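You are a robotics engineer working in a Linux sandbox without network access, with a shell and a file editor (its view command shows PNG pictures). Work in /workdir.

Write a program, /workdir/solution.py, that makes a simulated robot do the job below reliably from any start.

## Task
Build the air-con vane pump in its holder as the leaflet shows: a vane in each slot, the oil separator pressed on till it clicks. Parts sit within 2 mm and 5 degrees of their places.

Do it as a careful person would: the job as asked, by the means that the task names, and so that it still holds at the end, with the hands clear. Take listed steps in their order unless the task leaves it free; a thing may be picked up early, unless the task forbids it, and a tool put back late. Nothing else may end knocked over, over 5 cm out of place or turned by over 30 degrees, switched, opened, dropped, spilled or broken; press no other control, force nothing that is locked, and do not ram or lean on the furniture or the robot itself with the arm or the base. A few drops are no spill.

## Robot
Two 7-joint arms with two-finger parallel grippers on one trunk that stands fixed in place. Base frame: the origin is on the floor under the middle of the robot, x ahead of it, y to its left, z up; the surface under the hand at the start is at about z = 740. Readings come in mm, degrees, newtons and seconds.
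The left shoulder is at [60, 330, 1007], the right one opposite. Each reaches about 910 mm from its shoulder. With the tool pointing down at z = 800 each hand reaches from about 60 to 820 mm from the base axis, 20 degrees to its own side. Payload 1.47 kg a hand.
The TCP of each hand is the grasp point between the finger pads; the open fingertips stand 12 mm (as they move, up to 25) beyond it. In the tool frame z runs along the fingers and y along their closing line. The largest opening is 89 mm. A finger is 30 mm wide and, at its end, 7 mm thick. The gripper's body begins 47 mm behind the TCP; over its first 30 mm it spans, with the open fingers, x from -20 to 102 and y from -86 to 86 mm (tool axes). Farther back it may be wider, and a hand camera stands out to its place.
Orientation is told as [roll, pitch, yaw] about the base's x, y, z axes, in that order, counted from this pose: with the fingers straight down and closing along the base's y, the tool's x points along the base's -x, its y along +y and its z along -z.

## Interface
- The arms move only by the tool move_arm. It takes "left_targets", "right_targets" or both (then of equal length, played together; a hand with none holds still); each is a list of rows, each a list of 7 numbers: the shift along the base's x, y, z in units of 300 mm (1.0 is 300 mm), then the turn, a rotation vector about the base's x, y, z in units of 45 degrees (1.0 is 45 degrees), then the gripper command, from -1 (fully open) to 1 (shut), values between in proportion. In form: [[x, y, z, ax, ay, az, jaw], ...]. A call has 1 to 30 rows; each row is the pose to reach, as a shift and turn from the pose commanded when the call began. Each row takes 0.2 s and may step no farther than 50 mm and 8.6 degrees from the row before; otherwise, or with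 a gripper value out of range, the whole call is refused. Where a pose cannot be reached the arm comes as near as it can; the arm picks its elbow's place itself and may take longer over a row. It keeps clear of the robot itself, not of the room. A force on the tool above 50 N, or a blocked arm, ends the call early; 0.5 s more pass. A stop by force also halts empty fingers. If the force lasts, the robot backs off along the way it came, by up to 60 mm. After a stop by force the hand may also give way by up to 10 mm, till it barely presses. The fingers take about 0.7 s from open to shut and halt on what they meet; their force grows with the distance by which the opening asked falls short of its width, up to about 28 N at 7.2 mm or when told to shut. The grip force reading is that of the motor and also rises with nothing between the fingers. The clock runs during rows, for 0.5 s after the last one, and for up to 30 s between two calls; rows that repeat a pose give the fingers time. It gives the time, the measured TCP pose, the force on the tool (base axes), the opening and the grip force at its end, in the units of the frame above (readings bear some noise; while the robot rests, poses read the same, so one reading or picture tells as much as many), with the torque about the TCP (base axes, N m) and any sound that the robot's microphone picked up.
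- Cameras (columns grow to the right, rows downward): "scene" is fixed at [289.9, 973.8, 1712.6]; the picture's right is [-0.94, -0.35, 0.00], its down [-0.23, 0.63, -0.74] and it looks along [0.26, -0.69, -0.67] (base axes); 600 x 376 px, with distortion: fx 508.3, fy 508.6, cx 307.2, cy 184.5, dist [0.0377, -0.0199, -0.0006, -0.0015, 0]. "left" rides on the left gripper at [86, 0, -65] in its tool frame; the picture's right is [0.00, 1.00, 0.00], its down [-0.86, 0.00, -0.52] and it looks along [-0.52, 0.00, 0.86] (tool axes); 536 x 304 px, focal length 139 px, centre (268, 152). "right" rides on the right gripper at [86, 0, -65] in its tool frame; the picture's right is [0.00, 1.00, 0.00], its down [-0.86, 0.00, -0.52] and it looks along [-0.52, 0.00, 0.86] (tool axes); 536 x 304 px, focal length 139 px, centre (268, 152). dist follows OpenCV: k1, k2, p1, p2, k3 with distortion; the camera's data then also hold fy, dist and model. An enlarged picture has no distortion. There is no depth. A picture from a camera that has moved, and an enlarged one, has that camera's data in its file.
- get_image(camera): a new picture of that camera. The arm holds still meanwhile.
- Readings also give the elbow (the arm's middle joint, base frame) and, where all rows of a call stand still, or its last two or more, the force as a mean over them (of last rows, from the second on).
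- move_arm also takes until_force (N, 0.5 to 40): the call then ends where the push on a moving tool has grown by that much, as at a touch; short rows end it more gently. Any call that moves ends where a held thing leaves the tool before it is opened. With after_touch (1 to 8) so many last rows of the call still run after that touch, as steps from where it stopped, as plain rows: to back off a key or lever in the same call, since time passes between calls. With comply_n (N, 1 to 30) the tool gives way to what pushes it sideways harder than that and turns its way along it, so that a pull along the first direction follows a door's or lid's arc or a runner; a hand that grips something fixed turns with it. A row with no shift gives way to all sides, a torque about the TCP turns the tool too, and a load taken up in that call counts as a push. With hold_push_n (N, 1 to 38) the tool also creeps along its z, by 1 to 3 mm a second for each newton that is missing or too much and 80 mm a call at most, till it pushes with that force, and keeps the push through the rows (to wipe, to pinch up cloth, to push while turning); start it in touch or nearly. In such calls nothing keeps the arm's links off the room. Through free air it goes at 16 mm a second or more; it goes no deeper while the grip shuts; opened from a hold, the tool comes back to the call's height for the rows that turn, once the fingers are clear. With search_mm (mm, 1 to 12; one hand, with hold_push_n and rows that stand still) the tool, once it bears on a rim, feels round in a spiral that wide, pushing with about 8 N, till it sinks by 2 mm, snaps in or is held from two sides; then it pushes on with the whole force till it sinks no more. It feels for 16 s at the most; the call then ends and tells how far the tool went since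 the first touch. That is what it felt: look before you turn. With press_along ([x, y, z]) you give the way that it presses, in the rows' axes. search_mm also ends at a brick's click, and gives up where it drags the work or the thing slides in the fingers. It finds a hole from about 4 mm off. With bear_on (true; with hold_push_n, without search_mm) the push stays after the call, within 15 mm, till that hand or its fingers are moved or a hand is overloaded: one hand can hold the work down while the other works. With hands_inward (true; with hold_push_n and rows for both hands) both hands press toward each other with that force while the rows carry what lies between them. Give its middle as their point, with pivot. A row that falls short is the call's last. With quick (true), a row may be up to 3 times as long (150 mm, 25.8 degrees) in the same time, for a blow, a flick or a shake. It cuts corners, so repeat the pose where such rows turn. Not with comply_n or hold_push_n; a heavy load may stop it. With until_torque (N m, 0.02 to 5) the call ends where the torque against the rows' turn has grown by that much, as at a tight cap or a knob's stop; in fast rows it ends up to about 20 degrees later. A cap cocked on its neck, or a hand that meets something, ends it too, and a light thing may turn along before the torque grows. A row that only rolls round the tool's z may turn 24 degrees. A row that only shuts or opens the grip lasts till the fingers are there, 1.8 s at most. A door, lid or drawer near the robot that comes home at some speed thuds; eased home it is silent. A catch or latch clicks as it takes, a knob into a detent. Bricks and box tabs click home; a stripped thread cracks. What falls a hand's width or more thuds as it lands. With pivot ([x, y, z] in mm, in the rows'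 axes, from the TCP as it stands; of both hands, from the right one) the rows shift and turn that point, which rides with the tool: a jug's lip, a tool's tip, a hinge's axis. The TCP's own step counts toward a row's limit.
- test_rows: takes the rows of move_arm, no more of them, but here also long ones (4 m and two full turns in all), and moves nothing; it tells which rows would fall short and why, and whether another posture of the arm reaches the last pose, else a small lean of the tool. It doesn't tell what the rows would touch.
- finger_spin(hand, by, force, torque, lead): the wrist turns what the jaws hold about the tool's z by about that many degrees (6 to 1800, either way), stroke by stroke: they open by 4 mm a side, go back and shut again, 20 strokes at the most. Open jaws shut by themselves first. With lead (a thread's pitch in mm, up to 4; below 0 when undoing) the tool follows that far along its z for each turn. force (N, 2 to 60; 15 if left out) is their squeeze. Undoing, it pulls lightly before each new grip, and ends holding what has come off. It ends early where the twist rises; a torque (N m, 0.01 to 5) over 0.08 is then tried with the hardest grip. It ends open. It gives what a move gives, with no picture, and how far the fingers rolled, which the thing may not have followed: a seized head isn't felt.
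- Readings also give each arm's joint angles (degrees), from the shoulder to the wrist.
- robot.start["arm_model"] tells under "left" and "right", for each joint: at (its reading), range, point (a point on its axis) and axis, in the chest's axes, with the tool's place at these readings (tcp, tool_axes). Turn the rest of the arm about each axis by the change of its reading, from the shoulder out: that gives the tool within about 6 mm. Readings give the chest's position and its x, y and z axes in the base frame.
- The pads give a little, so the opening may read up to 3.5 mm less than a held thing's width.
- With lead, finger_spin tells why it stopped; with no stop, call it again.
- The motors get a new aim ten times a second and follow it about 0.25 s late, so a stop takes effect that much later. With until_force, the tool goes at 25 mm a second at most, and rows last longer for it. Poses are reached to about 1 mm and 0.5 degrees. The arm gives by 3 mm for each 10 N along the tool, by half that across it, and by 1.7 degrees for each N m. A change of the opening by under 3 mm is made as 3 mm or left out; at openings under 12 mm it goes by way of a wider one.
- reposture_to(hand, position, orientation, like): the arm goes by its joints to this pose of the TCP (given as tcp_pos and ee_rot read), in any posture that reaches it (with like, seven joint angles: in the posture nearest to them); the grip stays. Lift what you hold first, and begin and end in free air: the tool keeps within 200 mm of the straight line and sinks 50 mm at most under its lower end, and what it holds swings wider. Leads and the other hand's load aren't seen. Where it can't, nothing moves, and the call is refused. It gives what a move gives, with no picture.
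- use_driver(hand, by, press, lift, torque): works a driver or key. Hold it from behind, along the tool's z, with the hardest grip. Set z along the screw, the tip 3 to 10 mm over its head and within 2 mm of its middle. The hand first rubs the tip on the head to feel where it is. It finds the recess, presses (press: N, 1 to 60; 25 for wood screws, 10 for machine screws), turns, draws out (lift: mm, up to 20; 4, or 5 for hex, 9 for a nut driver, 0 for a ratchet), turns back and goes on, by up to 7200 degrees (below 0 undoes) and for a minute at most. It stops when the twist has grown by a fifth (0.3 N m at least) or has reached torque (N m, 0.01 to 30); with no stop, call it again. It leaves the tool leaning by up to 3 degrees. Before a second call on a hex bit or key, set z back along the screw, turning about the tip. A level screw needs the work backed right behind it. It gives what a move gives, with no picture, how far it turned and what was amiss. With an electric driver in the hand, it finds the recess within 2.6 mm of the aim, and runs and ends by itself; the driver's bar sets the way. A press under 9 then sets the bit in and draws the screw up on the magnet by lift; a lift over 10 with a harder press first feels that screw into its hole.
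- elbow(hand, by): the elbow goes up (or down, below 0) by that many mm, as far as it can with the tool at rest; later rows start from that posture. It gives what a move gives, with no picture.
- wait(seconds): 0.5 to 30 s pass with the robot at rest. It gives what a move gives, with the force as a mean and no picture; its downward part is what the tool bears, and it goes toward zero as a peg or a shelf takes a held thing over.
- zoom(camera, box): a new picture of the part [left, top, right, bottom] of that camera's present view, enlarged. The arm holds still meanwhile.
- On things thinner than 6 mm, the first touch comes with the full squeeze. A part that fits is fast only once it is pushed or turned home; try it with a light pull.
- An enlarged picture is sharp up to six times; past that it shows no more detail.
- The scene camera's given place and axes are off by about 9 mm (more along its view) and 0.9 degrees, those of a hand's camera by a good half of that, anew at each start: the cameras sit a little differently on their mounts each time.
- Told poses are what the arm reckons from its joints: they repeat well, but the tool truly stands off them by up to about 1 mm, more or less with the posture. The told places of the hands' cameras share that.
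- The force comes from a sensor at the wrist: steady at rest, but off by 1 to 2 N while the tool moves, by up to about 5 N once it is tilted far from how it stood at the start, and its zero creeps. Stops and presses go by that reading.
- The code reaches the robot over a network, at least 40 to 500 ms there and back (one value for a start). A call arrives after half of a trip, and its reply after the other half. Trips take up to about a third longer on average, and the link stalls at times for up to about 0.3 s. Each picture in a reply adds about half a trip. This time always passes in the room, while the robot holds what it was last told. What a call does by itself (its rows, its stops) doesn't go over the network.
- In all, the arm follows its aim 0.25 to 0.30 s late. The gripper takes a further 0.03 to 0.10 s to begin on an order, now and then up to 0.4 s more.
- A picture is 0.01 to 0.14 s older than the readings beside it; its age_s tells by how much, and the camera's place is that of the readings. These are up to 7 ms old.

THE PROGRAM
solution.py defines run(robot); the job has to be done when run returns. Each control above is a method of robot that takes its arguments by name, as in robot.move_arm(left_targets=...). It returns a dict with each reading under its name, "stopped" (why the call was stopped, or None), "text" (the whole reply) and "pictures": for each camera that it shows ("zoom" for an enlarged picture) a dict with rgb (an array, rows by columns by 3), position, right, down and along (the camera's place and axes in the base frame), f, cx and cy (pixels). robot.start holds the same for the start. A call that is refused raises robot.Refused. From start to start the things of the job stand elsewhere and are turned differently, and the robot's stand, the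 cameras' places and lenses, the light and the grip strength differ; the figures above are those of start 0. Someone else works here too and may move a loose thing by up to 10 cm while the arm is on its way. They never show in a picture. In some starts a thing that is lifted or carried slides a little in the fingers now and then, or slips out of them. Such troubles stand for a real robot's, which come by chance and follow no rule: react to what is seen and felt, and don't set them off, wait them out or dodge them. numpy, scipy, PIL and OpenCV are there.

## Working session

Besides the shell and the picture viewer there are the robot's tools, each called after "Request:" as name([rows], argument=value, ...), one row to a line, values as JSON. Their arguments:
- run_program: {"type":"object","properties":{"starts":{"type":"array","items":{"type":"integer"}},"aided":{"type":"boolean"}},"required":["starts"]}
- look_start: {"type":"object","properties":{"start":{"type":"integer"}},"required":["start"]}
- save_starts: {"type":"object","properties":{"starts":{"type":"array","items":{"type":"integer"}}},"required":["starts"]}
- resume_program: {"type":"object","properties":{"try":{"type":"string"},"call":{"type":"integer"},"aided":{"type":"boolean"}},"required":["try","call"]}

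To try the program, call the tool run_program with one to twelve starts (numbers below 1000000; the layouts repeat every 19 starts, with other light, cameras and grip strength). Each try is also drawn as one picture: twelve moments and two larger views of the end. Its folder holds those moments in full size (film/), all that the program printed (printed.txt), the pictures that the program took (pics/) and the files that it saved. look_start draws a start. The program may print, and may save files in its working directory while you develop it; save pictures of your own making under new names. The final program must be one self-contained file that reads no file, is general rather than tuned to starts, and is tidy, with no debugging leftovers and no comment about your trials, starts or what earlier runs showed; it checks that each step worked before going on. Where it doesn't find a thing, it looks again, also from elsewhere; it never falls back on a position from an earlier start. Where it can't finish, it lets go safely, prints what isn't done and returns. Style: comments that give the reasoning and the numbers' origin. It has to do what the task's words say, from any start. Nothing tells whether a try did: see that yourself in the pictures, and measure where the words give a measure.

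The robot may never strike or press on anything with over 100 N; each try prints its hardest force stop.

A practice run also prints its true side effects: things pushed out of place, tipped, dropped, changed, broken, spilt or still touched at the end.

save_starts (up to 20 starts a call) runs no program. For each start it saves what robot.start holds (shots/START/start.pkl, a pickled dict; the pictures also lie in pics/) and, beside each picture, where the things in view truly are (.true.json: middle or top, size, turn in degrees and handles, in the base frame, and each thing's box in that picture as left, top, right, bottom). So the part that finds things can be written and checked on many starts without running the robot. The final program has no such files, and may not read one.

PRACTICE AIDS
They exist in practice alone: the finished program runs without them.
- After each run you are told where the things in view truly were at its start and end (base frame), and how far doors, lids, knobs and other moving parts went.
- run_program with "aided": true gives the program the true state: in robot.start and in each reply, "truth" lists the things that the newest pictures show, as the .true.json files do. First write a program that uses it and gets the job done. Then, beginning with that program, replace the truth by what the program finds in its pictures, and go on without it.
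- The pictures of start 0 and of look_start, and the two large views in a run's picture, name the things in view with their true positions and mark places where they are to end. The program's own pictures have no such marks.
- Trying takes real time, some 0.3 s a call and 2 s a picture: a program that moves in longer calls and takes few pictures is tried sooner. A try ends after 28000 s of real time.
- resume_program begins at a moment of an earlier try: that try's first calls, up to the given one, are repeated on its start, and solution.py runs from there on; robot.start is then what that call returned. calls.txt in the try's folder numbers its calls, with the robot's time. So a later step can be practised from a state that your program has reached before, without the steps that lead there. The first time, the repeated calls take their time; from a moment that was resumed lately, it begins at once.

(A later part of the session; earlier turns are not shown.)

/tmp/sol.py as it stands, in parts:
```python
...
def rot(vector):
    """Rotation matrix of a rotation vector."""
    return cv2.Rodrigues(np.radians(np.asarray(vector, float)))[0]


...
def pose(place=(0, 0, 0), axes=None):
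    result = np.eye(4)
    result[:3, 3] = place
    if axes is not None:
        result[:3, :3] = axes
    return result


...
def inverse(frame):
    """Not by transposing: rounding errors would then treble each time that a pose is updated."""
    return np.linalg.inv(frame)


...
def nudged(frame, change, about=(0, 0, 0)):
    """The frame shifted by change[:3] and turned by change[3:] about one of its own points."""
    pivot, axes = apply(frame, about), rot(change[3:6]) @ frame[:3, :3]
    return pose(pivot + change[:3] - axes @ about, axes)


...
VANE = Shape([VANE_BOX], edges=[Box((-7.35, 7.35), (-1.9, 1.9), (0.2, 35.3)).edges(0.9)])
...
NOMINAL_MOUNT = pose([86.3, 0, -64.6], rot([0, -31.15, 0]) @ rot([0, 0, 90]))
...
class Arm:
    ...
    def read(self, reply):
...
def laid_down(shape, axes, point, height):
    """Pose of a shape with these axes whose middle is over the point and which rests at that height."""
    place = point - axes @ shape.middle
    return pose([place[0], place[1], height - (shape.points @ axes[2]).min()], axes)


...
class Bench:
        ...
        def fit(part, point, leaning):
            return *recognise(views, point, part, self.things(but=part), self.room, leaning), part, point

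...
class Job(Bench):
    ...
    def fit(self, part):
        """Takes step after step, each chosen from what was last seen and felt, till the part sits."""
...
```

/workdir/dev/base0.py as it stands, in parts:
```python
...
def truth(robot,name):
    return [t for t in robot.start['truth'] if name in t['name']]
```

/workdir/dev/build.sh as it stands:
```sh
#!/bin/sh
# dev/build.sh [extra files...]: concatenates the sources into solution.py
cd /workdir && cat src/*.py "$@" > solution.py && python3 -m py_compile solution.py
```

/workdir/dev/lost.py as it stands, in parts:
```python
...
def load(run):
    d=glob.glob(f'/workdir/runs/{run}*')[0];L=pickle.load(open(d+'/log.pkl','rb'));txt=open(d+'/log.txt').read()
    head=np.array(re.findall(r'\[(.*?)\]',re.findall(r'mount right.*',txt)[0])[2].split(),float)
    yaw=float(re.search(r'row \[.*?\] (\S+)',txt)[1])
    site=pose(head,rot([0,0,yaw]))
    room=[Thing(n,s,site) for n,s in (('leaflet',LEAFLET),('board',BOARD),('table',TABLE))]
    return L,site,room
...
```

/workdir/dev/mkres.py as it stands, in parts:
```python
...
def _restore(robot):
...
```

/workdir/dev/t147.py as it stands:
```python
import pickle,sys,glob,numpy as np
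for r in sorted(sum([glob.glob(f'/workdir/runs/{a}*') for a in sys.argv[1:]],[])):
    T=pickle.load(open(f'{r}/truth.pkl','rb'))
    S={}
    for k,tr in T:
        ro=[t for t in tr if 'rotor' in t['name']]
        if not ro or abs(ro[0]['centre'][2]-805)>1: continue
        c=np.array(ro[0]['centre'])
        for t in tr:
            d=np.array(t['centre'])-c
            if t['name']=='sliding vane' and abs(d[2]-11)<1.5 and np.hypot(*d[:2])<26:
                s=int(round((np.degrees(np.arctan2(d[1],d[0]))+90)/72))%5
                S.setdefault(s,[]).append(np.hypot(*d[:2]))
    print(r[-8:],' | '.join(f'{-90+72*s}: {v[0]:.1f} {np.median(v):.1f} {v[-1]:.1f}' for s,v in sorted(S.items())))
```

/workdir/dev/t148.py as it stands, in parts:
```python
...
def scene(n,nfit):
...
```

```bash
cd /workdir; sed -n '/c451 /,/c519 /p' runs/052_start183/log.txt | cut -c1-170; sed -n '/c690 /,/c760 /p' runs/052_start183/log.txt | cut -c1-170; python3 - <<'E'
import pickle
T=pickle.load(open('/workdir/runs/052_start183/truth.pkl','rb'))
for k,tr in T:
    if k in (75,78,81,84,118,121,124): print(k,[(t['centre'],t['yaw'],t['tilt'],t['foot_top_z']) for t in tr if t['name']=='sliding vane' and t['tilt'] not in (0,1,179,180)])
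E
```

```text
[765s c451 v70]    # move_arm stopped in row 4 (right hand): the held thing left the tool; the commanded pose is now the measured one
[765s c451 v70] TROUBLE the vane 4 has slipped out of the fingers
[781s c463 v73] patch 3 [ 546.34 -174.24  769.76] 5 (0.91 [ 521.13 -173.76  754.03] 90.00 ['vane 4'])
[820s c472 v76] patch 3 [ 521.13 -173.76  754.03] 5 (0.89 [ 521.09 -174.03  758.91] 71.67 ['vane 4'])
[820s c472 v76] drag right 0.00 [-36.77 -30.85   0.  ]
[865s c477 v76] on it [-0.68  0.51 -3.79  0.21  0.06 -0.1 ]
[868s c480 v76] TROUBLE no hand can take the vane 4 as it lies
[881s c492 v79] patch 3 [ 521.09 -174.03  758.91] 5 (0.88 [ 521.47 -173.29  759.3 ] 90.00 ['vane 4'])
[881s c492 v79] drag right 0.00 [-36.77 -30.85   0.  ]
[919s c496 v79] on it [ 1.13 -0.51 -3.56 -0.28 -0.15  0.2 ]
[922s c499 v79] TROUBLE no hand can take the vane 4 as it lies
[937s c511 v82] patch 3 [ 521.47 -173.29  759.3 ] 5 (0.91 [ 520.46 -173.58  754.04] 90.00 ['vane 4'])
[937s c511 v82] drag right 0.00 [-42.9 -36.    0. ]
[977s c515 v82] on it [ 1.14 -0.12 -0.5  -0.16 -0.23  0.  ]
[981s c516 v82] dragged [-41.06 -35.42  -0.7   -0.03  -0.41   0.  ] [0.6 0.8 3.8]
[984s c519 v82] TROUBLE no hand can take the vane 4 as it lies
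[1547s c690 v116] TROUBLE no hand can take the vane 4 as it lies
[1568s c703 v119] patch 3 [482.73  46.11 753.8 ] 5 (0.91 [484.37  45.78 753.55] 90.00 ['vane 4'])
[1568s c703 v119] drag right 0.00 [-4.    6.93  0.  ]
[1612s c711 v119] on it [-0.07  0.62 -0.2   0.2  -0.   -0.3 ]
[1614s c712 v119] dragged [-2.37  7.22 -0.2   0.3  -0.4  -0.3 ] [ 0.3 -2.6  4.7]
[1617s c715 v119] TROUBLE no hand can take the vane 4 as it lies
[1653s c730 v122] patch 3 [480.37  52.71 753.55] 5 (0.86 [481.33  53.77 753.6 ] 90.00 ['vane 4'])
[1653s c730 v122] drag right 0.00 [1.39 7.88 0.  ]
[1699s c735 v122] on it [-0.33 -0.47 -0.16 -0.3   0.   -0.2 ]
[1700s c736 v122] dragged [ 2.97  6.93 -0.26 -0.3  -0.1  -0.3 ] [-1.5 -3.5  5.1]
[1703s c739 v122] TROUBLE no hand can take the vane 4 as it lies
[1734s c755 v125] patch 3 [482.72  61.65 753.6 ] 5 (0.87 [484.3   59.2  754.31] 90.00 ['vane 4'])
[1734s c755 v125] plan vane 4 left [ 0.   23.24  3.  ] 90.00 0 15
[1772s c759 v126] measure vane 4 [486.58  78.53 754.36] [90.05 -4.13 -3.9 ] 1.07
[1780s c764 v126] gripped vane 4 14.70 15 [-0.7 -1.1  1.4]
[1782s c765 v126] lifted 14.70 [-0.7 -1.2  0.7]
[1782s c765 v126] passing [-6.    0.   48.75] 0.00 44.91 44.91
[1800s c773 v128] offered [-0.96 -0.65  0.74  0.6   0.22  0.12] 0.71
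[1812s c781 v128] gripped vane 4 4.00 4 [-1.1 -1.  -0.3]
[1823s c787 v129] in hand [-0.61  0.02 -0.03  0.29 -0.07  0.  ] 0.70 4.00 [-1.1 -1.1 -0.2]
[1823s c787 v129] ends [1.   0.12]
[1833s c793 v130] side [ 1.63 -2.04  0.14  0.    0.    0.03] 0.69
[1833s c793 v130] slid [ 0.42  0.03 -0.68 -0.1  -0.55  0.  ]
[1839s c797 v131] pump [-0.12 -1.19  0.07  0.    0.   -0.53] 0.60
[1843s c801 v131] down [ 0.63 -0.24 23.59  0.36  0.3  -0.27] [-1.2 -1.2 -0.4] short -0.41
[1844s c802 v131] inward -1.36
[1845s c803 v131] eased -0.07
[1847s c805 v131] dropped 0.00
[1851s c808 v131] plan vane 5 right [-7.5   0.   48.75] 0.00 16 4
[1862s c811 v132] measure vane 5 [ 546.78 -212.34  751.98] [-0.56 -0.65 90.41] 0.86
[1872s c819 v132] gripped vane 5 4.00 4 [-1.4 -1.5 -0.5]
[1874s c820 v132] lifted 4.00 [-1.2 -1.2 -0.5]
[1878s c822 v132]    # move_arm heard: thud stopped in row 8 (right hand): the held thing left the tool; the commanded pose is now the measured one
[1878s c822 v132] TROUBLE the vane 5 has slipped out of the fingers
[1893s c834 v135] patch 3 [ 546.26 -212.18  769.76] 5 (0.28 [ 542.96 -217.23  759.88] 90.00 ['vane 5'])
[1930s c837 v136] measure vane 5 [ 546.49 -211.88  752.06] [ 0.12 -0.11 90.  ] 0.24
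[1935s c842 v138] patch 1 [ 559.32 -141.92  780.  ] 1 (0.54 [ 558.13 -128.01  779.85] 0.00 ['vane 5'])
[1955s c851 v141] patch 3 [ 558.13 -128.01  779.85] 5 (0.85 [ 561.42 -132.07  759.82] 90.00 ['vane 5'])
[1998s c860 v144] patch 3 [ 561.42 -132.07  759.82] 5 (0.91 [ 561.26 -131.74  758.97] 90.00 ['vane 5'])
[1998s c860 v144] plan vane 5 right [-17.9  -12.    17.75] 90.00 0 35.50
[2035s c863 v145] measure vane 5 [ 558.97 -149.16  758.98] [-65.58  71.68  65.65] 1.00
[2043s c868 v145] gripped vane 5 35.60 35.50 [-1.4 -2.2  2.6]
[2044s c869 v145] lifted 35.60 [-1.4 -1.3 -0.2]
[2044s c869 v145] TROUBLE the vane 5 can't change hands as it is held
[2079s c887 v148] patch 3 [410.91  38.76 749.2 ] 5 (0.73 [411.3   39.84 747.06] 90.00 ['vane 5'])
[2079s c887 v148] plan vane 5 left [21.75 -0.    3.  ] 90.00 0 4
[2113s c890 v149] measure vane 5 [418.77  25.14 747.09] [-50.36 -79.51 -50.68] 1.07
[2121s c895 v149] gripped vane 5 4.00 4 [-0.8 -0.9  0.9]
[2122s c896 v149] lifted 4.00 [-1.  -1.   0.4]
[2122s c896 v149] passing [-7.5   0.   48.75] 0.00 45.06 45.06
[2150s c904 v151] offered [ 0.01 -0.95 -0.53 -1.8  -0.01  1.41] 0.60
[2161s c912 v151] gripped vane 5 4.00 4 [ 0.5 -0.8 -0.3]
[2172s c918 v152] in hand [ 0.41  0.14  0.06  0.02 -0.09 -0.  ] 0.73 4.00 [-1.2 -1.2 -0.2]
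[2172s c918 v152] ends [0.   0.99]
[2187s c924 v153] side [ 0.32  0.86 -0.25  0.    0.    0.17] 0.70
[2187s c924 v153] slid [-0.15  0.14 -1.64  0.07 -0.18 -0.  ]
[2192s c928 v154] pump [-0.33  0.04  0.05  0.    0.    0.02] 0.63
[2197s c932 v154] down [-0.31 -0.59 17.36 -0.36  0.14  0.1 ] [-1.4 -1.1 -0.3] short -0.64
[2198s c933 v154] inward 0.00
[2199s c934 v154] inward 0.01
[2200s c935 v154] inward -1.70
[2201s c936 v154] eased 0.20
[2204s c938 v154] dropped 0.00
[2212s c944 v155] measure rear plate [ 474.18 -130.58  751.13] [-12.33  -9.94 105.03] 0.90
[2212s c944 v155] plan rear plate left [ 0.    0.   38.45] 0.00 0 32
[2228s c952 v156] measure rear plate [ 474.67 -129.76  751.4 ] [-13.8   -9.82 105.85] 0.93
[2238s c960 v156] gripped rear plate 31.90 32 [-2.3 -1.3  1.3]
[2240s c961 v156] lifted 31.90 [-0.9 -0.8 -1.1]
[2246s c965 v157] in hand [-0.91  0.16  0.02 -0.29  0.13  0.07] 0.76 31.90 [-1.1 -1.3 -1.2]
[2246s c965 v157] free [-1.68  0.33  0.7  -0.84  0.04  0.19] 0.80
[2248s c967 v158] pump [ 0.44  0.82 -0.02  0.    0.    0.26] 0.68
[2255s c972 v158] down [-0.1  -0.38  0.17  0.31  0.07 -0.12] [-2.9 -0.2  4.1] short 0.17
[2260s c977 v159] pump [ 0.06 -0.06  0.    0.    0.   -0.05] 0.83
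[2260s c977 v159] inspect rear plate [-0.03 -0.   -0.06  0.03 -0.23  0.02] 0.86
[2263s c979 v160] pump [-0.03  0.01 -0.01  0.    0.   -0.08] 0.83
[2263s c979 v160] inspect rear plate [-0.01  0.01 -0.05  0.05 -0.24 -0.01] 0.87
[2267s c982 v161] measure oil separator [647.83 138.45 752.13] [ 0.   -0.   -0.02] 0.91
[2267s c982 v161] plan oil separator left [ 0.    0.   28.09] 0.00 0 40
[2283s c985 v162] measure oil separator [646.92 138.09 752.03] [ 0.  -0.  -0.2] 0.91
[2293s c993 v162] gripped oil separator 39.60 40 [-0.7 -0.9  1. ]
[2294s c994 v162] lifted 39.60 [-0.8 -1.1  0.3]
[2300s c998 v163] in hand [-0.41 -0.04 -0.01 -0.27  0.33  0.  ] 0.73 39.60 [-0.7 -1.   0.4]
[2300s c998 v163] free [-0.56  0.    0.42 -0.39  0.7  -0.01] 0.82
[2303s c1001 v164] pump [ 0.12 -0.09  0.04  0.    0.    0.12] 0.75
[2308s c1005 v164] down [-0.29 -0.52  1.2   0.05 -0.19 -0.11] [-1.  -0.9  1.9] short 1.20
[2315s c1011 v165] pump [ 0.14 -0.28 -0.03  0.    0.   -0.03] 0.66
[2321s c1016 v165] touch [ 0.5  -0.41  1.08 -0.1  -0.03  0.  ]
[2323s c1017 v165] press 5 [-0.7   0.09  0.98  0.12  0.34 -0.  ] [ 0.5 -2.2  4.2] None
[2325s c1018 v165] press 9 [-0.5  -0.21  0.88  0.04  0.22 -0.  ] [-0.8 -1.4  8.4] None
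[2326s c1019 v165] press 13 [-0.5  -0.41  0.78  0.    0.    0.1 ] [-1.  -0.8 13.2] None
[2328s c1020 v165] press 17 [-0.7  -0.51  0.78  0.15 -0.17  0.2 ] [-0.5 -1.  16.5] None
[2330s c1021 v165] press 21 [-0.4  -0.51  0.68  0.22 -0.04  0.1 ] [-1.3 -1.4 20. ] None
[2332s c1022 v165] press 25 [ 0.1  -0.51  0.48  0.14  0.25  0.2 ] [-2.  -0.2 24.8] None
[2334s c1023 v165]    # move_arm heard: snap
[2334s c1023 v165] press 29 [-0.5  -0.11 -0.42  0.    0.    0.2 ] [-1.2 -0.7 28.3] None
[2336s c1024 v165] pressed [ 1.08  0.98  0.88  0.78  0.78  0.68  0.48 -0.42] True
[2342s c1027 v165] end; cpu 1576.20 elbow min y -381.90
75 [([522.0, -173.0, 754.0], -89.0, 90, [752.0, 756.0])]
78 [([522.0, -173.0, 754.0], -89.0, 90, [752.0, 756.0])]
81 [([522.0, -173.0, 754.0], -89.0, 90, [752.0, 756.0])]
84 [([481.0, -208.0, 754.0], -89.0, 90, [752.0, 756.0])]
118 [([484.0, 46.0, 754.0], 175.0, 90, [752.0, 756.0])]
121 [([481.0, 53.0, 754.0], 175.0, 90, [752.0, 756.0])]
124 [([484.0, 60.0, 754.0], 175.0, 90, [752.0, 756.0])]
```

Request:
run_program(starts=[180], aided=true)

```text
start 180: the program ran to its end; ended at 1131 s after 743 calls; force stops 0; side effects: none; picture: runs/053_start180/film.png
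truly, at the start (base frame, mm): dowel pin middle [627.0, 255.0, 779.0], turned -90.0 degrees; dowel pin middle [682.0, 255.0, 779.0], turned -90.0 degrees; oval-bore cylinder middle [690.0, 362.0, 770.0], turned 137.0 degrees; slotted rotor middle [825.0, 347.0, 799.0], turned 126.0 degrees; sliding vane middle [647.0, 40.0, 770.0], turned -90.0 degrees; sliding vane middle [647.0, 2.0, 770.0], turned -90.0 degrees; sliding vane middle [647.0, -36.0, 770.0], turned -90.0 degrees; sliding vane middle [647.0, -74.0, 770.0], turned -90.0 degrees; sliding vane middle [647.0, -112.0, 770.0], turned -90.0 degrees; compressor rear plate middle [727.0, -200.0, 753.0], turned -120.0 degrees; oil separator middle [538.0, 21.0, 758.0], turned -48.0 degrees; compressor front head middle [697.0, 140.0, 776.0], turned -90.0 degrees
truly, at the end (base frame, mm): dowel pin middle [735.0, 141.0, 816.0], turned -104.0 degrees; oval-bore cylinder middle [697.0, 140.0, 816.0], turned 91.0 degrees; slotted rotor middle [697.0, 140.0, 805.0], turned 125.0 degrees; sliding vane middle [686.0, 156.0, 816.0], turned -55.0 degrees; sliding vane middle [680.0, 135.0, 816.0], turned 17.0 degrees; sliding vane middle [697.0, 121.0, 816.0], turned -91.0 degrees; sliding vane middle [713.0, 134.0, 816.0], turned -19.0 degrees; compressor rear plate middle [697.0, 140.0, 847.0], turned -89.0 degrees; oil separator middle [697.0, 140.0, 864.0], turned -27.0 degrees
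The pump is built.
```

```bash
cd /workdir; grep -E "TROUBLE|drag|on it|patch 3|plan vane" runs/053_start180/log.txt | cut -c1-150; python3 dev/t147.py 053; tail -1 runs/053_start180/log.txt
```

```text
[469s c292 v51] plan vane 1 left [ 7.5  -0.   48.75] 0.00 16 4
[512s c323 v54] plan vane 2 left [ 7.5   0.   48.75] 0.00 16 4
[573s c361 v58] plan vane 3 left [ 7.5   0.   48.75] 0.00 24 4
[643s c410 v64] plan vane 4 left [-0.68  0.   51.93] 16.00 20 4
[735s c471 v71] plan vane 5 left [-0.68  0.   51.93] 16.00 20 4
[923s c600 v80] TROUBLE the rear plate doesn't go in
start180 -90: 19.0 19.0 19.0 | -18: 16.8 17.1 17.1 | 54: 18.6 18.6 18.6 | 126: 19.4 19.4 19.4 | 198: 17.7 17.7 17.7
[1130s c743 v93] end; cpu 159.60 elbow min y -351.90
```

```bash
cd /workdir; sed -n '/plan rear/,/plan oil/p' runs/053_start180/log.txt | cut -c1-150 | head -70; grep -E "mount|row" runs/052_start180/log.txt | grep -v move_arm | cut -c1-200
```

```text
[803s c516 v75] plan rear plate right [ 4.12  0.   42.64] 32.00 0 32
[814s c521 v76] measure rear plate [ 726.59 -200.4   739.69] [  0.     0.   150.23] 0.86
[824s c529 v76] gripped rear plate 32.00 32 [-2.   0.  -0.5]
[826s c530 v76] lifted 32.00 [-1.5 -0.1 -3.8]
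[832s c534 v77] in hand [ 0.37  0.03  0.12 -0.07 -0.25 -1.53] 0.49 31.50 [-0.3  0.1 -2.6]
[832s c534 v77] free [-0.3  -0.2   1.81 -0.11  0.83 -0.66] 0.75
[834s c536 v78] pump [-0.87 -1.61 -0.14  0.    0.   -0.52] 0.54
[841s c541 v78] down [-0.25  0.81  8.72 -0.1   0.06  0.17] [-0.9  1.2 -0.4] short 8.72
[843s c542 v78] down [-0.25  0.61  8.62  0.16 -0.23  0.22] [-0.7  0.9  0. ] short 8.62
[844s c543 v78] down [-0.15  0.81  8.62 -0.1  -0.24  0.17] [-5.2 -2.  10.9] short 8.62
[850s c548 v79] in hand [ 0.18  0.    0.12 -0.02  0.34  0.26] 0.78 31.50 [-0.2  0.1 -2.8]
[850s c548 v79] free [ 0.2  -0.    0.11 -0.1   0.55  0.38] 0.80
[852s c550 v80] pump [ 0.29 -0.11 -0.15  0.    0.   -0.26] 0.66
[861s c555 v80] down [-0.28  0.42  9.13 -0.23 -0.38  0.24] [-0.9  0.9 -0.4] short 9.13
[863s c556 v80] down [-0.28  0.32  9.03 -0.06 -0.68  0.24] [-0.9  0.8 -0.2] short 9.03
[865s c557 v80] down [-0.08  0.32  9.03  0.11 -0.57  0.35] [-5.6 -2.4 11.7] short 9.03
[872s c562 v80] down [-1.18  0.69  8.93  0.02 -0.28 -0.21] [-1.1  0.5 -0.6] short 8.93
[874s c563 v80] down [-1.18  0.59  8.83  0.11 -0.18 -0.06] [-1.3  0.   0.1] short 8.83
[875s c564 v80] down [-1.08  0.59  8.83  0.28 -0.57  0.05] [-5.3 -2.2 10.5] short 8.83
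[882s c569 v80] down [ 0.72  0.44  8.53  0.2  -0.47 -0.  ] [-0.3  0.  -0.2] short 8.53
[883s c570 v80] down [ 0.72  0.34  8.53  0.28 -0.47  0.05] [ 2.4  1.1 -0.1] short 8.53
[884s c571 v80] down [ 0.72  0.44  8.53  0.28 -0.47  0.05] [-2.3 -2.8 10.8] short 8.53
[892s c576 v80] down [-0.4   1.02  8.73  0.02 -0.18 -0.41] [-0.5  2.6 -0.2] short 8.73
[893s c577 v80] down [-0.4   0.92  8.73  0.11 -0.68 -0.25] [-0.8  2.8 -0.2] short 8.73
[894s c578 v80] down [-0.2   1.22  8.63 -0.23 -0.58 -0.26] [-5.6 -0.9 10.7] short 8.63
[902s c583 v80] down [-0.07 -0.18  8.42 -0.06 -0.18  0.24] [ 0.   0.4 -0.3] short 8.42
[903s c584 v80] down [-0.07  0.02  8.32 -0.06 -0.18  0.24] [-0.6  0.   0.1] short 8.32
[904s c585 v80] down [-0.07 -0.08  8.32  0.11 -0.48  0.25] [-3.1 -2.7 10.4] short 8.32
[911s c590 v80] down [ 0.09  0.3   8.03  0.11 -0.17  0.24] [-0.9  0.7 -0.3] short 8.03
[912s c591 v80] down [ 0.09  0.2   7.93  0.38 -0.35  0.3 ] [-4.4 -1.4  9.4] short 7.93
[913s c592 v80] down [ 0.19  0.2   7.93  0.38 -0.35  0.3 ] [-4.2 -1.2  9.3] short 7.93
[920s c597 v80] down [ 0.13  0.44  7.93  0.01 -0.18 -0.11] [-1.  -0.1 -0.6] short 7.93
[921s c598 v80] down [ 0.13  0.34  7.93  0.18 -0.48 -0.1 ] [-3.2 -2.7  9. ] short 7.93
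[922s c599 v80] down [ 0.13  0.34  7.93  0.18 -0.48 -0.1 ] [-2.9 -2.8  8.9] short 7.93
[923s c600 v80] TROUBLE the rear plate doesn't go in
[940s c610 v81] measure rear plate [447.11 -61.23 739.98] [  0.   -0.  -45.1] 0.91
[940s c610 v81] plan rear plate right [-3.98 -1.07 42.64] 32.00 0 32
[949s c613 v82] measure rear plate [447.14 -61.37 739.72] [ -0.    -0.   -45.46] 0.90
[959s c621 v82] gripped rear plate 30.80 32 [-1.9 -0.5 -1.2]
[961s c622 v82] lifted 30.80 [-1.3 -0.5 -3.9]
[967s c626 v83] in hand [-0.67 -0.05 -0.2  -0.15 -0.03 -0.45] 0.81 30.80 [-0.1  0.2 -2.3]
[967s c626 v83] free [-0.62 -0.05 -0.37 -0.27  0.24 -0.46] 0.85
[969s c628 v84] pump [-0.25  0.36 -0.1   0.    0.    0.26] 0.56
[976s c633 v84] down [-0.01  0.31 -0.66 -0.03  0.02 -0.03] [-1.2  0.3  2.5] short -0.66
[982s c638 v85] pump [-0.   -0.38  0.    0.    0.   -0.38] 0.81
[982s c638 v85] inspect rear plate [-0.03 -0.07 -0.35 -0.1   0.    0.11] 0.87
[984s c640 v86] pump [ 0.01  0.01  0.    0.    0.   -0.09] 0.80
[984s c640 v86] inspect rear plate [-0.02 -0.05 -0.36 -0.06 -0.01  0.21] 0.88
[990s c643 v87] measure oil separator [537.96  21.04 740.26] [-0.   -0.    1.22] 0.82
[990s c643 v87] plan oil separator left [ 0.    0.   28.09] 0.00 0 40
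[53s c34 v12] mount left [ 2.25 -0.59 -1.48] [-0.45  0.28  0.25] [698.1  141.53 797.99] 0.18 0.88 [-0.02 -0.  ]
[95s c67 v22] mount right [-12.28  -4.33  16.01] [-0.18 -0.23  0.33] [697.05 140.11 798.26] 0.48 0.84 [-0.04 -0.03]
[100s c70 v23] row [-1.22  0.44  0.    0.    0.   -0.01] 0.48 0.73
```

```bash
cd /workdir; python3 - <<'E'
exec(open('/workdir/dev/t148.py').read().split("def lay")[0])
j=scene(9,4)
st0=pickle.load(open('/workdir/shots/9/start.pkl','rb'))
site=pose([697.0,140.5,798],rot([0,0,0.4]))
mv=site@inverse(j.site)
parts=[None if p.pose is None else mv@p.pose for p in j.parts]
parts[4]=laid_down(VANE,rot([0,0,91])@rot([0,90,0]),np.array([649.5,127.5,752]),752)
parts[9]=pose([727,-200,740],rot([0,0,150]));parts[10]=pose([538,21,740])
mounts=[nudged(NOMINAL_MOUNT,np.array(x)) for x in ([2.25,-.59,-1.48,-.45,.28,.25],[-12.28,-4.33,16.01,-.18,-.23,.33])]
st=dict(site=site,head=site,parts=parts,fitted=4,holders=[mv@h.pose for h in j.holders.values()],model=st0['arm_model'],chest=st0['chest position'],
 arms=[dict(mount=m,cast=np.array(c,np.float32),aim=None,jaw=-1.0,parked=p) for m,c,p in zip(mounts,([-.02,0],[-.04,-.03]),(False,True))])
pickle.dump(st,open('/workdir/runs/052_start180/state.pkl','wb'))
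E
cat > dev/body2.py <<'E'
def _run(robot):
    j = _restore(robot)
    for a in j.arms: a.aim = a.tool
    j.in_holders = set(j.vanes[1:])
    j.fit(j.vanes[0])
    print('fitted')
E
python3 dev/mkres.py 052_start180 dev/body2.py; dev/build.sh dev/dbg.py dev/_res.py; sed -n '350,353p' runs/052_start180/calls.txt
```

```text
350 634.5 s move_arm
351 635.6 s wait
352 635.7 s zoom
353 667.0 s move_arm
```

Request:
resume_program(try="052_start180", call=352, aided=true)

```text
start 180: the program ran to its end; ended at 1314 s after 221 calls; force stops 0; side effects: none; picture: runs/054_start180/film.png
truly, at the start (base frame, mm): dowel pin middle [627.0, 255.0, 779.0], turned -90.0 degrees; dowel pin middle [682.0, 255.0, 779.0], turned -90.0 degrees; oval-bore cylinder middle [690.0, 362.0, 770.0], turned 137.0 degrees; slotted rotor middle [825.0, 347.0, 799.0], turned 126.0 degrees; sliding vane middle [647.0, 40.0, 770.0], turned -90.0 degrees; sliding vane middle [647.0, 2.0, 770.0], turned -90.0 degrees; sliding vane middle [647.0, -36.0, 770.0], turned -90.0 degrees; sliding vane middle [647.0, -74.0, 770.0], turned -90.0 degrees; sliding vane middle [647.0, -112.0, 770.0], turned -90.0 degrees; compressor rear plate middle [727.0, -200.0, 753.0], turned -120.0 degrees; oil separator middle [538.0, 21.0, 758.0], turned -48.0 degrees; compressor front head middle [697.0, 140.0, 776.0], turned -90.0 degrees
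truly, at the end (base frame, mm): dowel pin middle [659.0, 139.0, 816.0], turned -105.0 degrees; dowel pin middle [735.0, 141.0, 816.0], turned -104.0 degrees; oval-bore cylinder middle [698.0, 140.0, 816.0], turned 91.0 degrees; slotted rotor middle [698.0, 140.0, 805.0], turned 127.0 degrees; sliding vane middle [698.0, 123.0, 816.0], turned 91.0 degrees; sliding vane middle [647.0, 2.0, 770.0], turned -90.0 degrees; sliding vane middle [647.0, -36.0, 770.0], turned -90.0 degrees; sliding vane middle [647.0, -74.0, 770.0], turned -90.0 degrees; sliding vane middle [647.0, -112.0, 770.0], turned -90.0 degrees; compressor rear plate middle [727.0, -200.0, 753.0], turned -120.0 degrees; oil separator middle [538.0, 21.0, 758.0], turned -48.0 degrees; compressor front head middle [697.0, 140.0, 776.0], turned -89.0 degrees; red work board middle [727.0, 140.0, 766.0], turned -90.0 degrees; vane pump leaflet middle [996.0, 152.0, 873.0], turned -92.0 degrees
fitted
```

```bash
cd /workdir; cut -c1-170 runs/054_start180/log.txt | head -70; python3 - <<'E'
import pickle
T=pickle.load(open('/workdir/runs/054_start180/truth.pkl','rb'))
last=None
for k,tr in T:
    c=[(t['centre'],t['yaw'],t['tilt']) for t in tr if t['name']=='sliding vane' and t['tilt'] not in (0,1,179,180)]
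    if c!=last: print(k,c)
    last=c
E
```

```text
[646s c9 v2] patch 3 [649.5  127.5  759.35] 5 (0.83 [649.38 127.94 759.36] 90.00 ['vane 1'])
[646s c9 v2] drag right 50.00 [-72.   0.   0.]
[691s c14 v2] on it [ 0.73  4.02 -1.95 -0.2  -0.    0.2 ]
[697s c15 v2] dragged [-71.47   2.92  -1.45  -0.2   -0.     0.2 ] [2.1 0.7 3.9]
[700s c18 v2] TROUBLE no hand can take the vane 1 as it lies
[722s c30 v5] patch 3 [577.38 127.94 759.36] 5 False
[722s c30 v5] TROUBLE the vane 1 isn't where it was
[788s c48 v8] patch 3 [647.7   40.15 769.75] 5 (0.25 [648.12  34.34 756.3 ] 90.00 ['vane 1'])
[828s c52 v9] measure vane 1 [646.69  39.9  752.04] [-0.84  0.88 90.3 ] 0.43
[839s c58 v11] patch 1 [632.36 126.77 780.  ] 1 (0.95 [640.64 127.67 753.95] 90.00 ['vane 1'])
[851s c67 v14] patch 3 [640.64 127.67 753.95] 5 (0.91 [639.78 127.65 755.01] 83.40 ['vane 1'])
[890s c76 v17] patch 3 [639.78 127.65 755.01] 5 (0.92 [639.78 127.73 755.04] 82.93 ['vane 1'])
[890s c76 v17] drag left 42.00 [-52.62 -19.15   0.  ]
[931s c81 v17] on it [-0.26  0.46 -0.92  0.25 -0.2   0.3 ]
[935s c82 v17] dragged [-51.36 -19.04  -1.12   0.24  -0.51   0.4 ] [0.6 1.3 2.7]
[938s c85 v17] TROUBLE no hand can take the vane 1 as it lies
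[957s c97 v20] patch 3 [587.16 108.58 755.04] 5 (0.90 [592.24 110.07 754.39] 90.00 ['vane 1'])
[957s c97 v20] plan vane 1 left [ 0.   23.19 32.5 ] 90.00 0 15
[996s c102 v21] measure vane 1 [592.23 128.04 754.46] [89.95 -0.22 -0.21] 0.94
[1003s c107 v21] gripped vane 1 14.70 15 [0.3 0.1 0.7]
[1005s c108 v21] lifted 14.70 [ 0.4  0.  -0.3]
[1005s c108 v21] passing [-6.91  0.   52.6 ] 40.00 57.18 44.98
[1016s c110 v21]    # move_arm heard: thud stopped in row 29 (left hand): the held thing left the tool; the commanded pose is now the measured one
[1016s c110 v21] TROUBLE the vane 1 has slipped out of the fingers
[1050s c124 v24] patch 3 [646.91  39.68 769.79] 5 (0.25 [646.6   34.04 753.95] 90.00 ['vane 1'])
[1089s c128 v25] measure vane 1 [648.31  41.07 752.09] [ 1.18 -1.39 90.2 ] 0.46
[1094s c133 v27] patch 1 [510.03  65.49 780.  ] 1 (0.95 [513.27  58.03 741.92] 90.00 ['vane 1'])
[1124s c145 v30] patch 3 [513.27  58.03 741.92] 5 (0.76 [511.45  57.77 741.95] 90.00 ['vane 1'])
[1187s c161 v33] patch 3 [511.45  57.77 741.95] 5 (0.78 [511.3   57.04 741.84] 90.00 ['vane 1'])
[1187s c161 v33] plan vane 1 left [-0.   23.74  3.  ] 90.00 0 15
[1226s c165 v34] measure vane 1 [515.85  75.91 741.93] [89.74 -9.   -9.14] 1.03
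[1234s c170 v34] gripped vane 1 14.70 15 [1.1 0.9 0.6]
[1236s c171 v34] lifted 14.70 [ 0.9  0.6 -0.1]
[1236s c171 v34] passing [ 6.91 -0.   52.6 ] 40.00 57.30 45.06
[1254s c181 v36] offered [ 1.29 -1.38  0.47 -0.93 -1.05 -0.49] 0.58
[1264s c187 v36] gripped vane 1 3.90 4 [2.5 0.7 3.1]
[1278s c195 v37] in hand [-0.46 -0.33 -0.02 -0.18 -0.01 -0.  ] 0.53 3.90 [ 1.7 -0.2  3.1]
[1278s c195 v37] ends [0.12 0.45]
[1294s c205 v38] side [1.82 0.78 0.2  0.   0.   0.52] 0.69
[1294s c205 v38] slid [-0.61 -0.18 -2.65 -0.71  1.23 -0.04]
[1300s c208 v39] pump [ 0.84 -0.75  0.06  0.    0.    0.22] 0.59
[1304s c212 v39] down [-0.03  0.   23.99 -0.03 -0.01  0.21] [1.5 0.2 3.1] short -0.01
[1305s c213 v39] inward -0.11
[1306s c214 v39] inward -1.20
[1307s c215 v39] inward -3.29
[1308s c216 v39] eased -0.90
[1310s c218 v39] dropped 0.00
[1314s c221 v39] end; cpu 690.16 elbow min y -313.90
0 [([648.0, 126.0, 759.0], 1.0, 90)]
3 [([639.0, 126.0, 754.0], -1.0, 90)]
18 [([591.0, 109.0, 754.0], 0.0, 90)]
22 [([512.0, 58.0, 742.0], 168.0, 90)]
35 [([500.0, 89.0, 916.0], 149.0, 57)]
37 []
```

```bash
cd /workdir; rm -rf src_v12; cp -r src src_v12; python3 dev/final.py; wc -l solution.py; grep -nE "note\(|__import__|open\(|pickle|print\(|truth" solution.py; grep -niE "\b(start [0-9]|trial|tried|run [0-9]|earlier run|debug|todo)\b" solution.py; python3 -m pyflakes solution.py 2>&1 | head; md5sum solution.py; cp solution.py dev/final_v12.py
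```

```text
unused global WOOD
2421 lines; over 120: 0 longest 120
2420 solution.py
2408:                print(f"Setback: {trouble}.")
2417:        print(f"Stopped: {trouble}.")
2420:    print(f"Not fitted: {', '.join(missing)}." if missing else "The pump is built.")
1150:    for thing in itertools.islice((trial for trial in trials if -6 < clearance(trial, firm + ground) < 8), 5):
1704:        returned. After a setback they are also tried leaning, unless something fits really well."""
1896:# How often a part is tried, and how often it is looked for in vain, before it is given up.
1898:# Where a part that meets a rim is tried next: shifts along the tool's x and y, and a turn. The
python3.13: No module named pyflakes
869d88592e89dd830da2195ddbbe3951  solution.py
```

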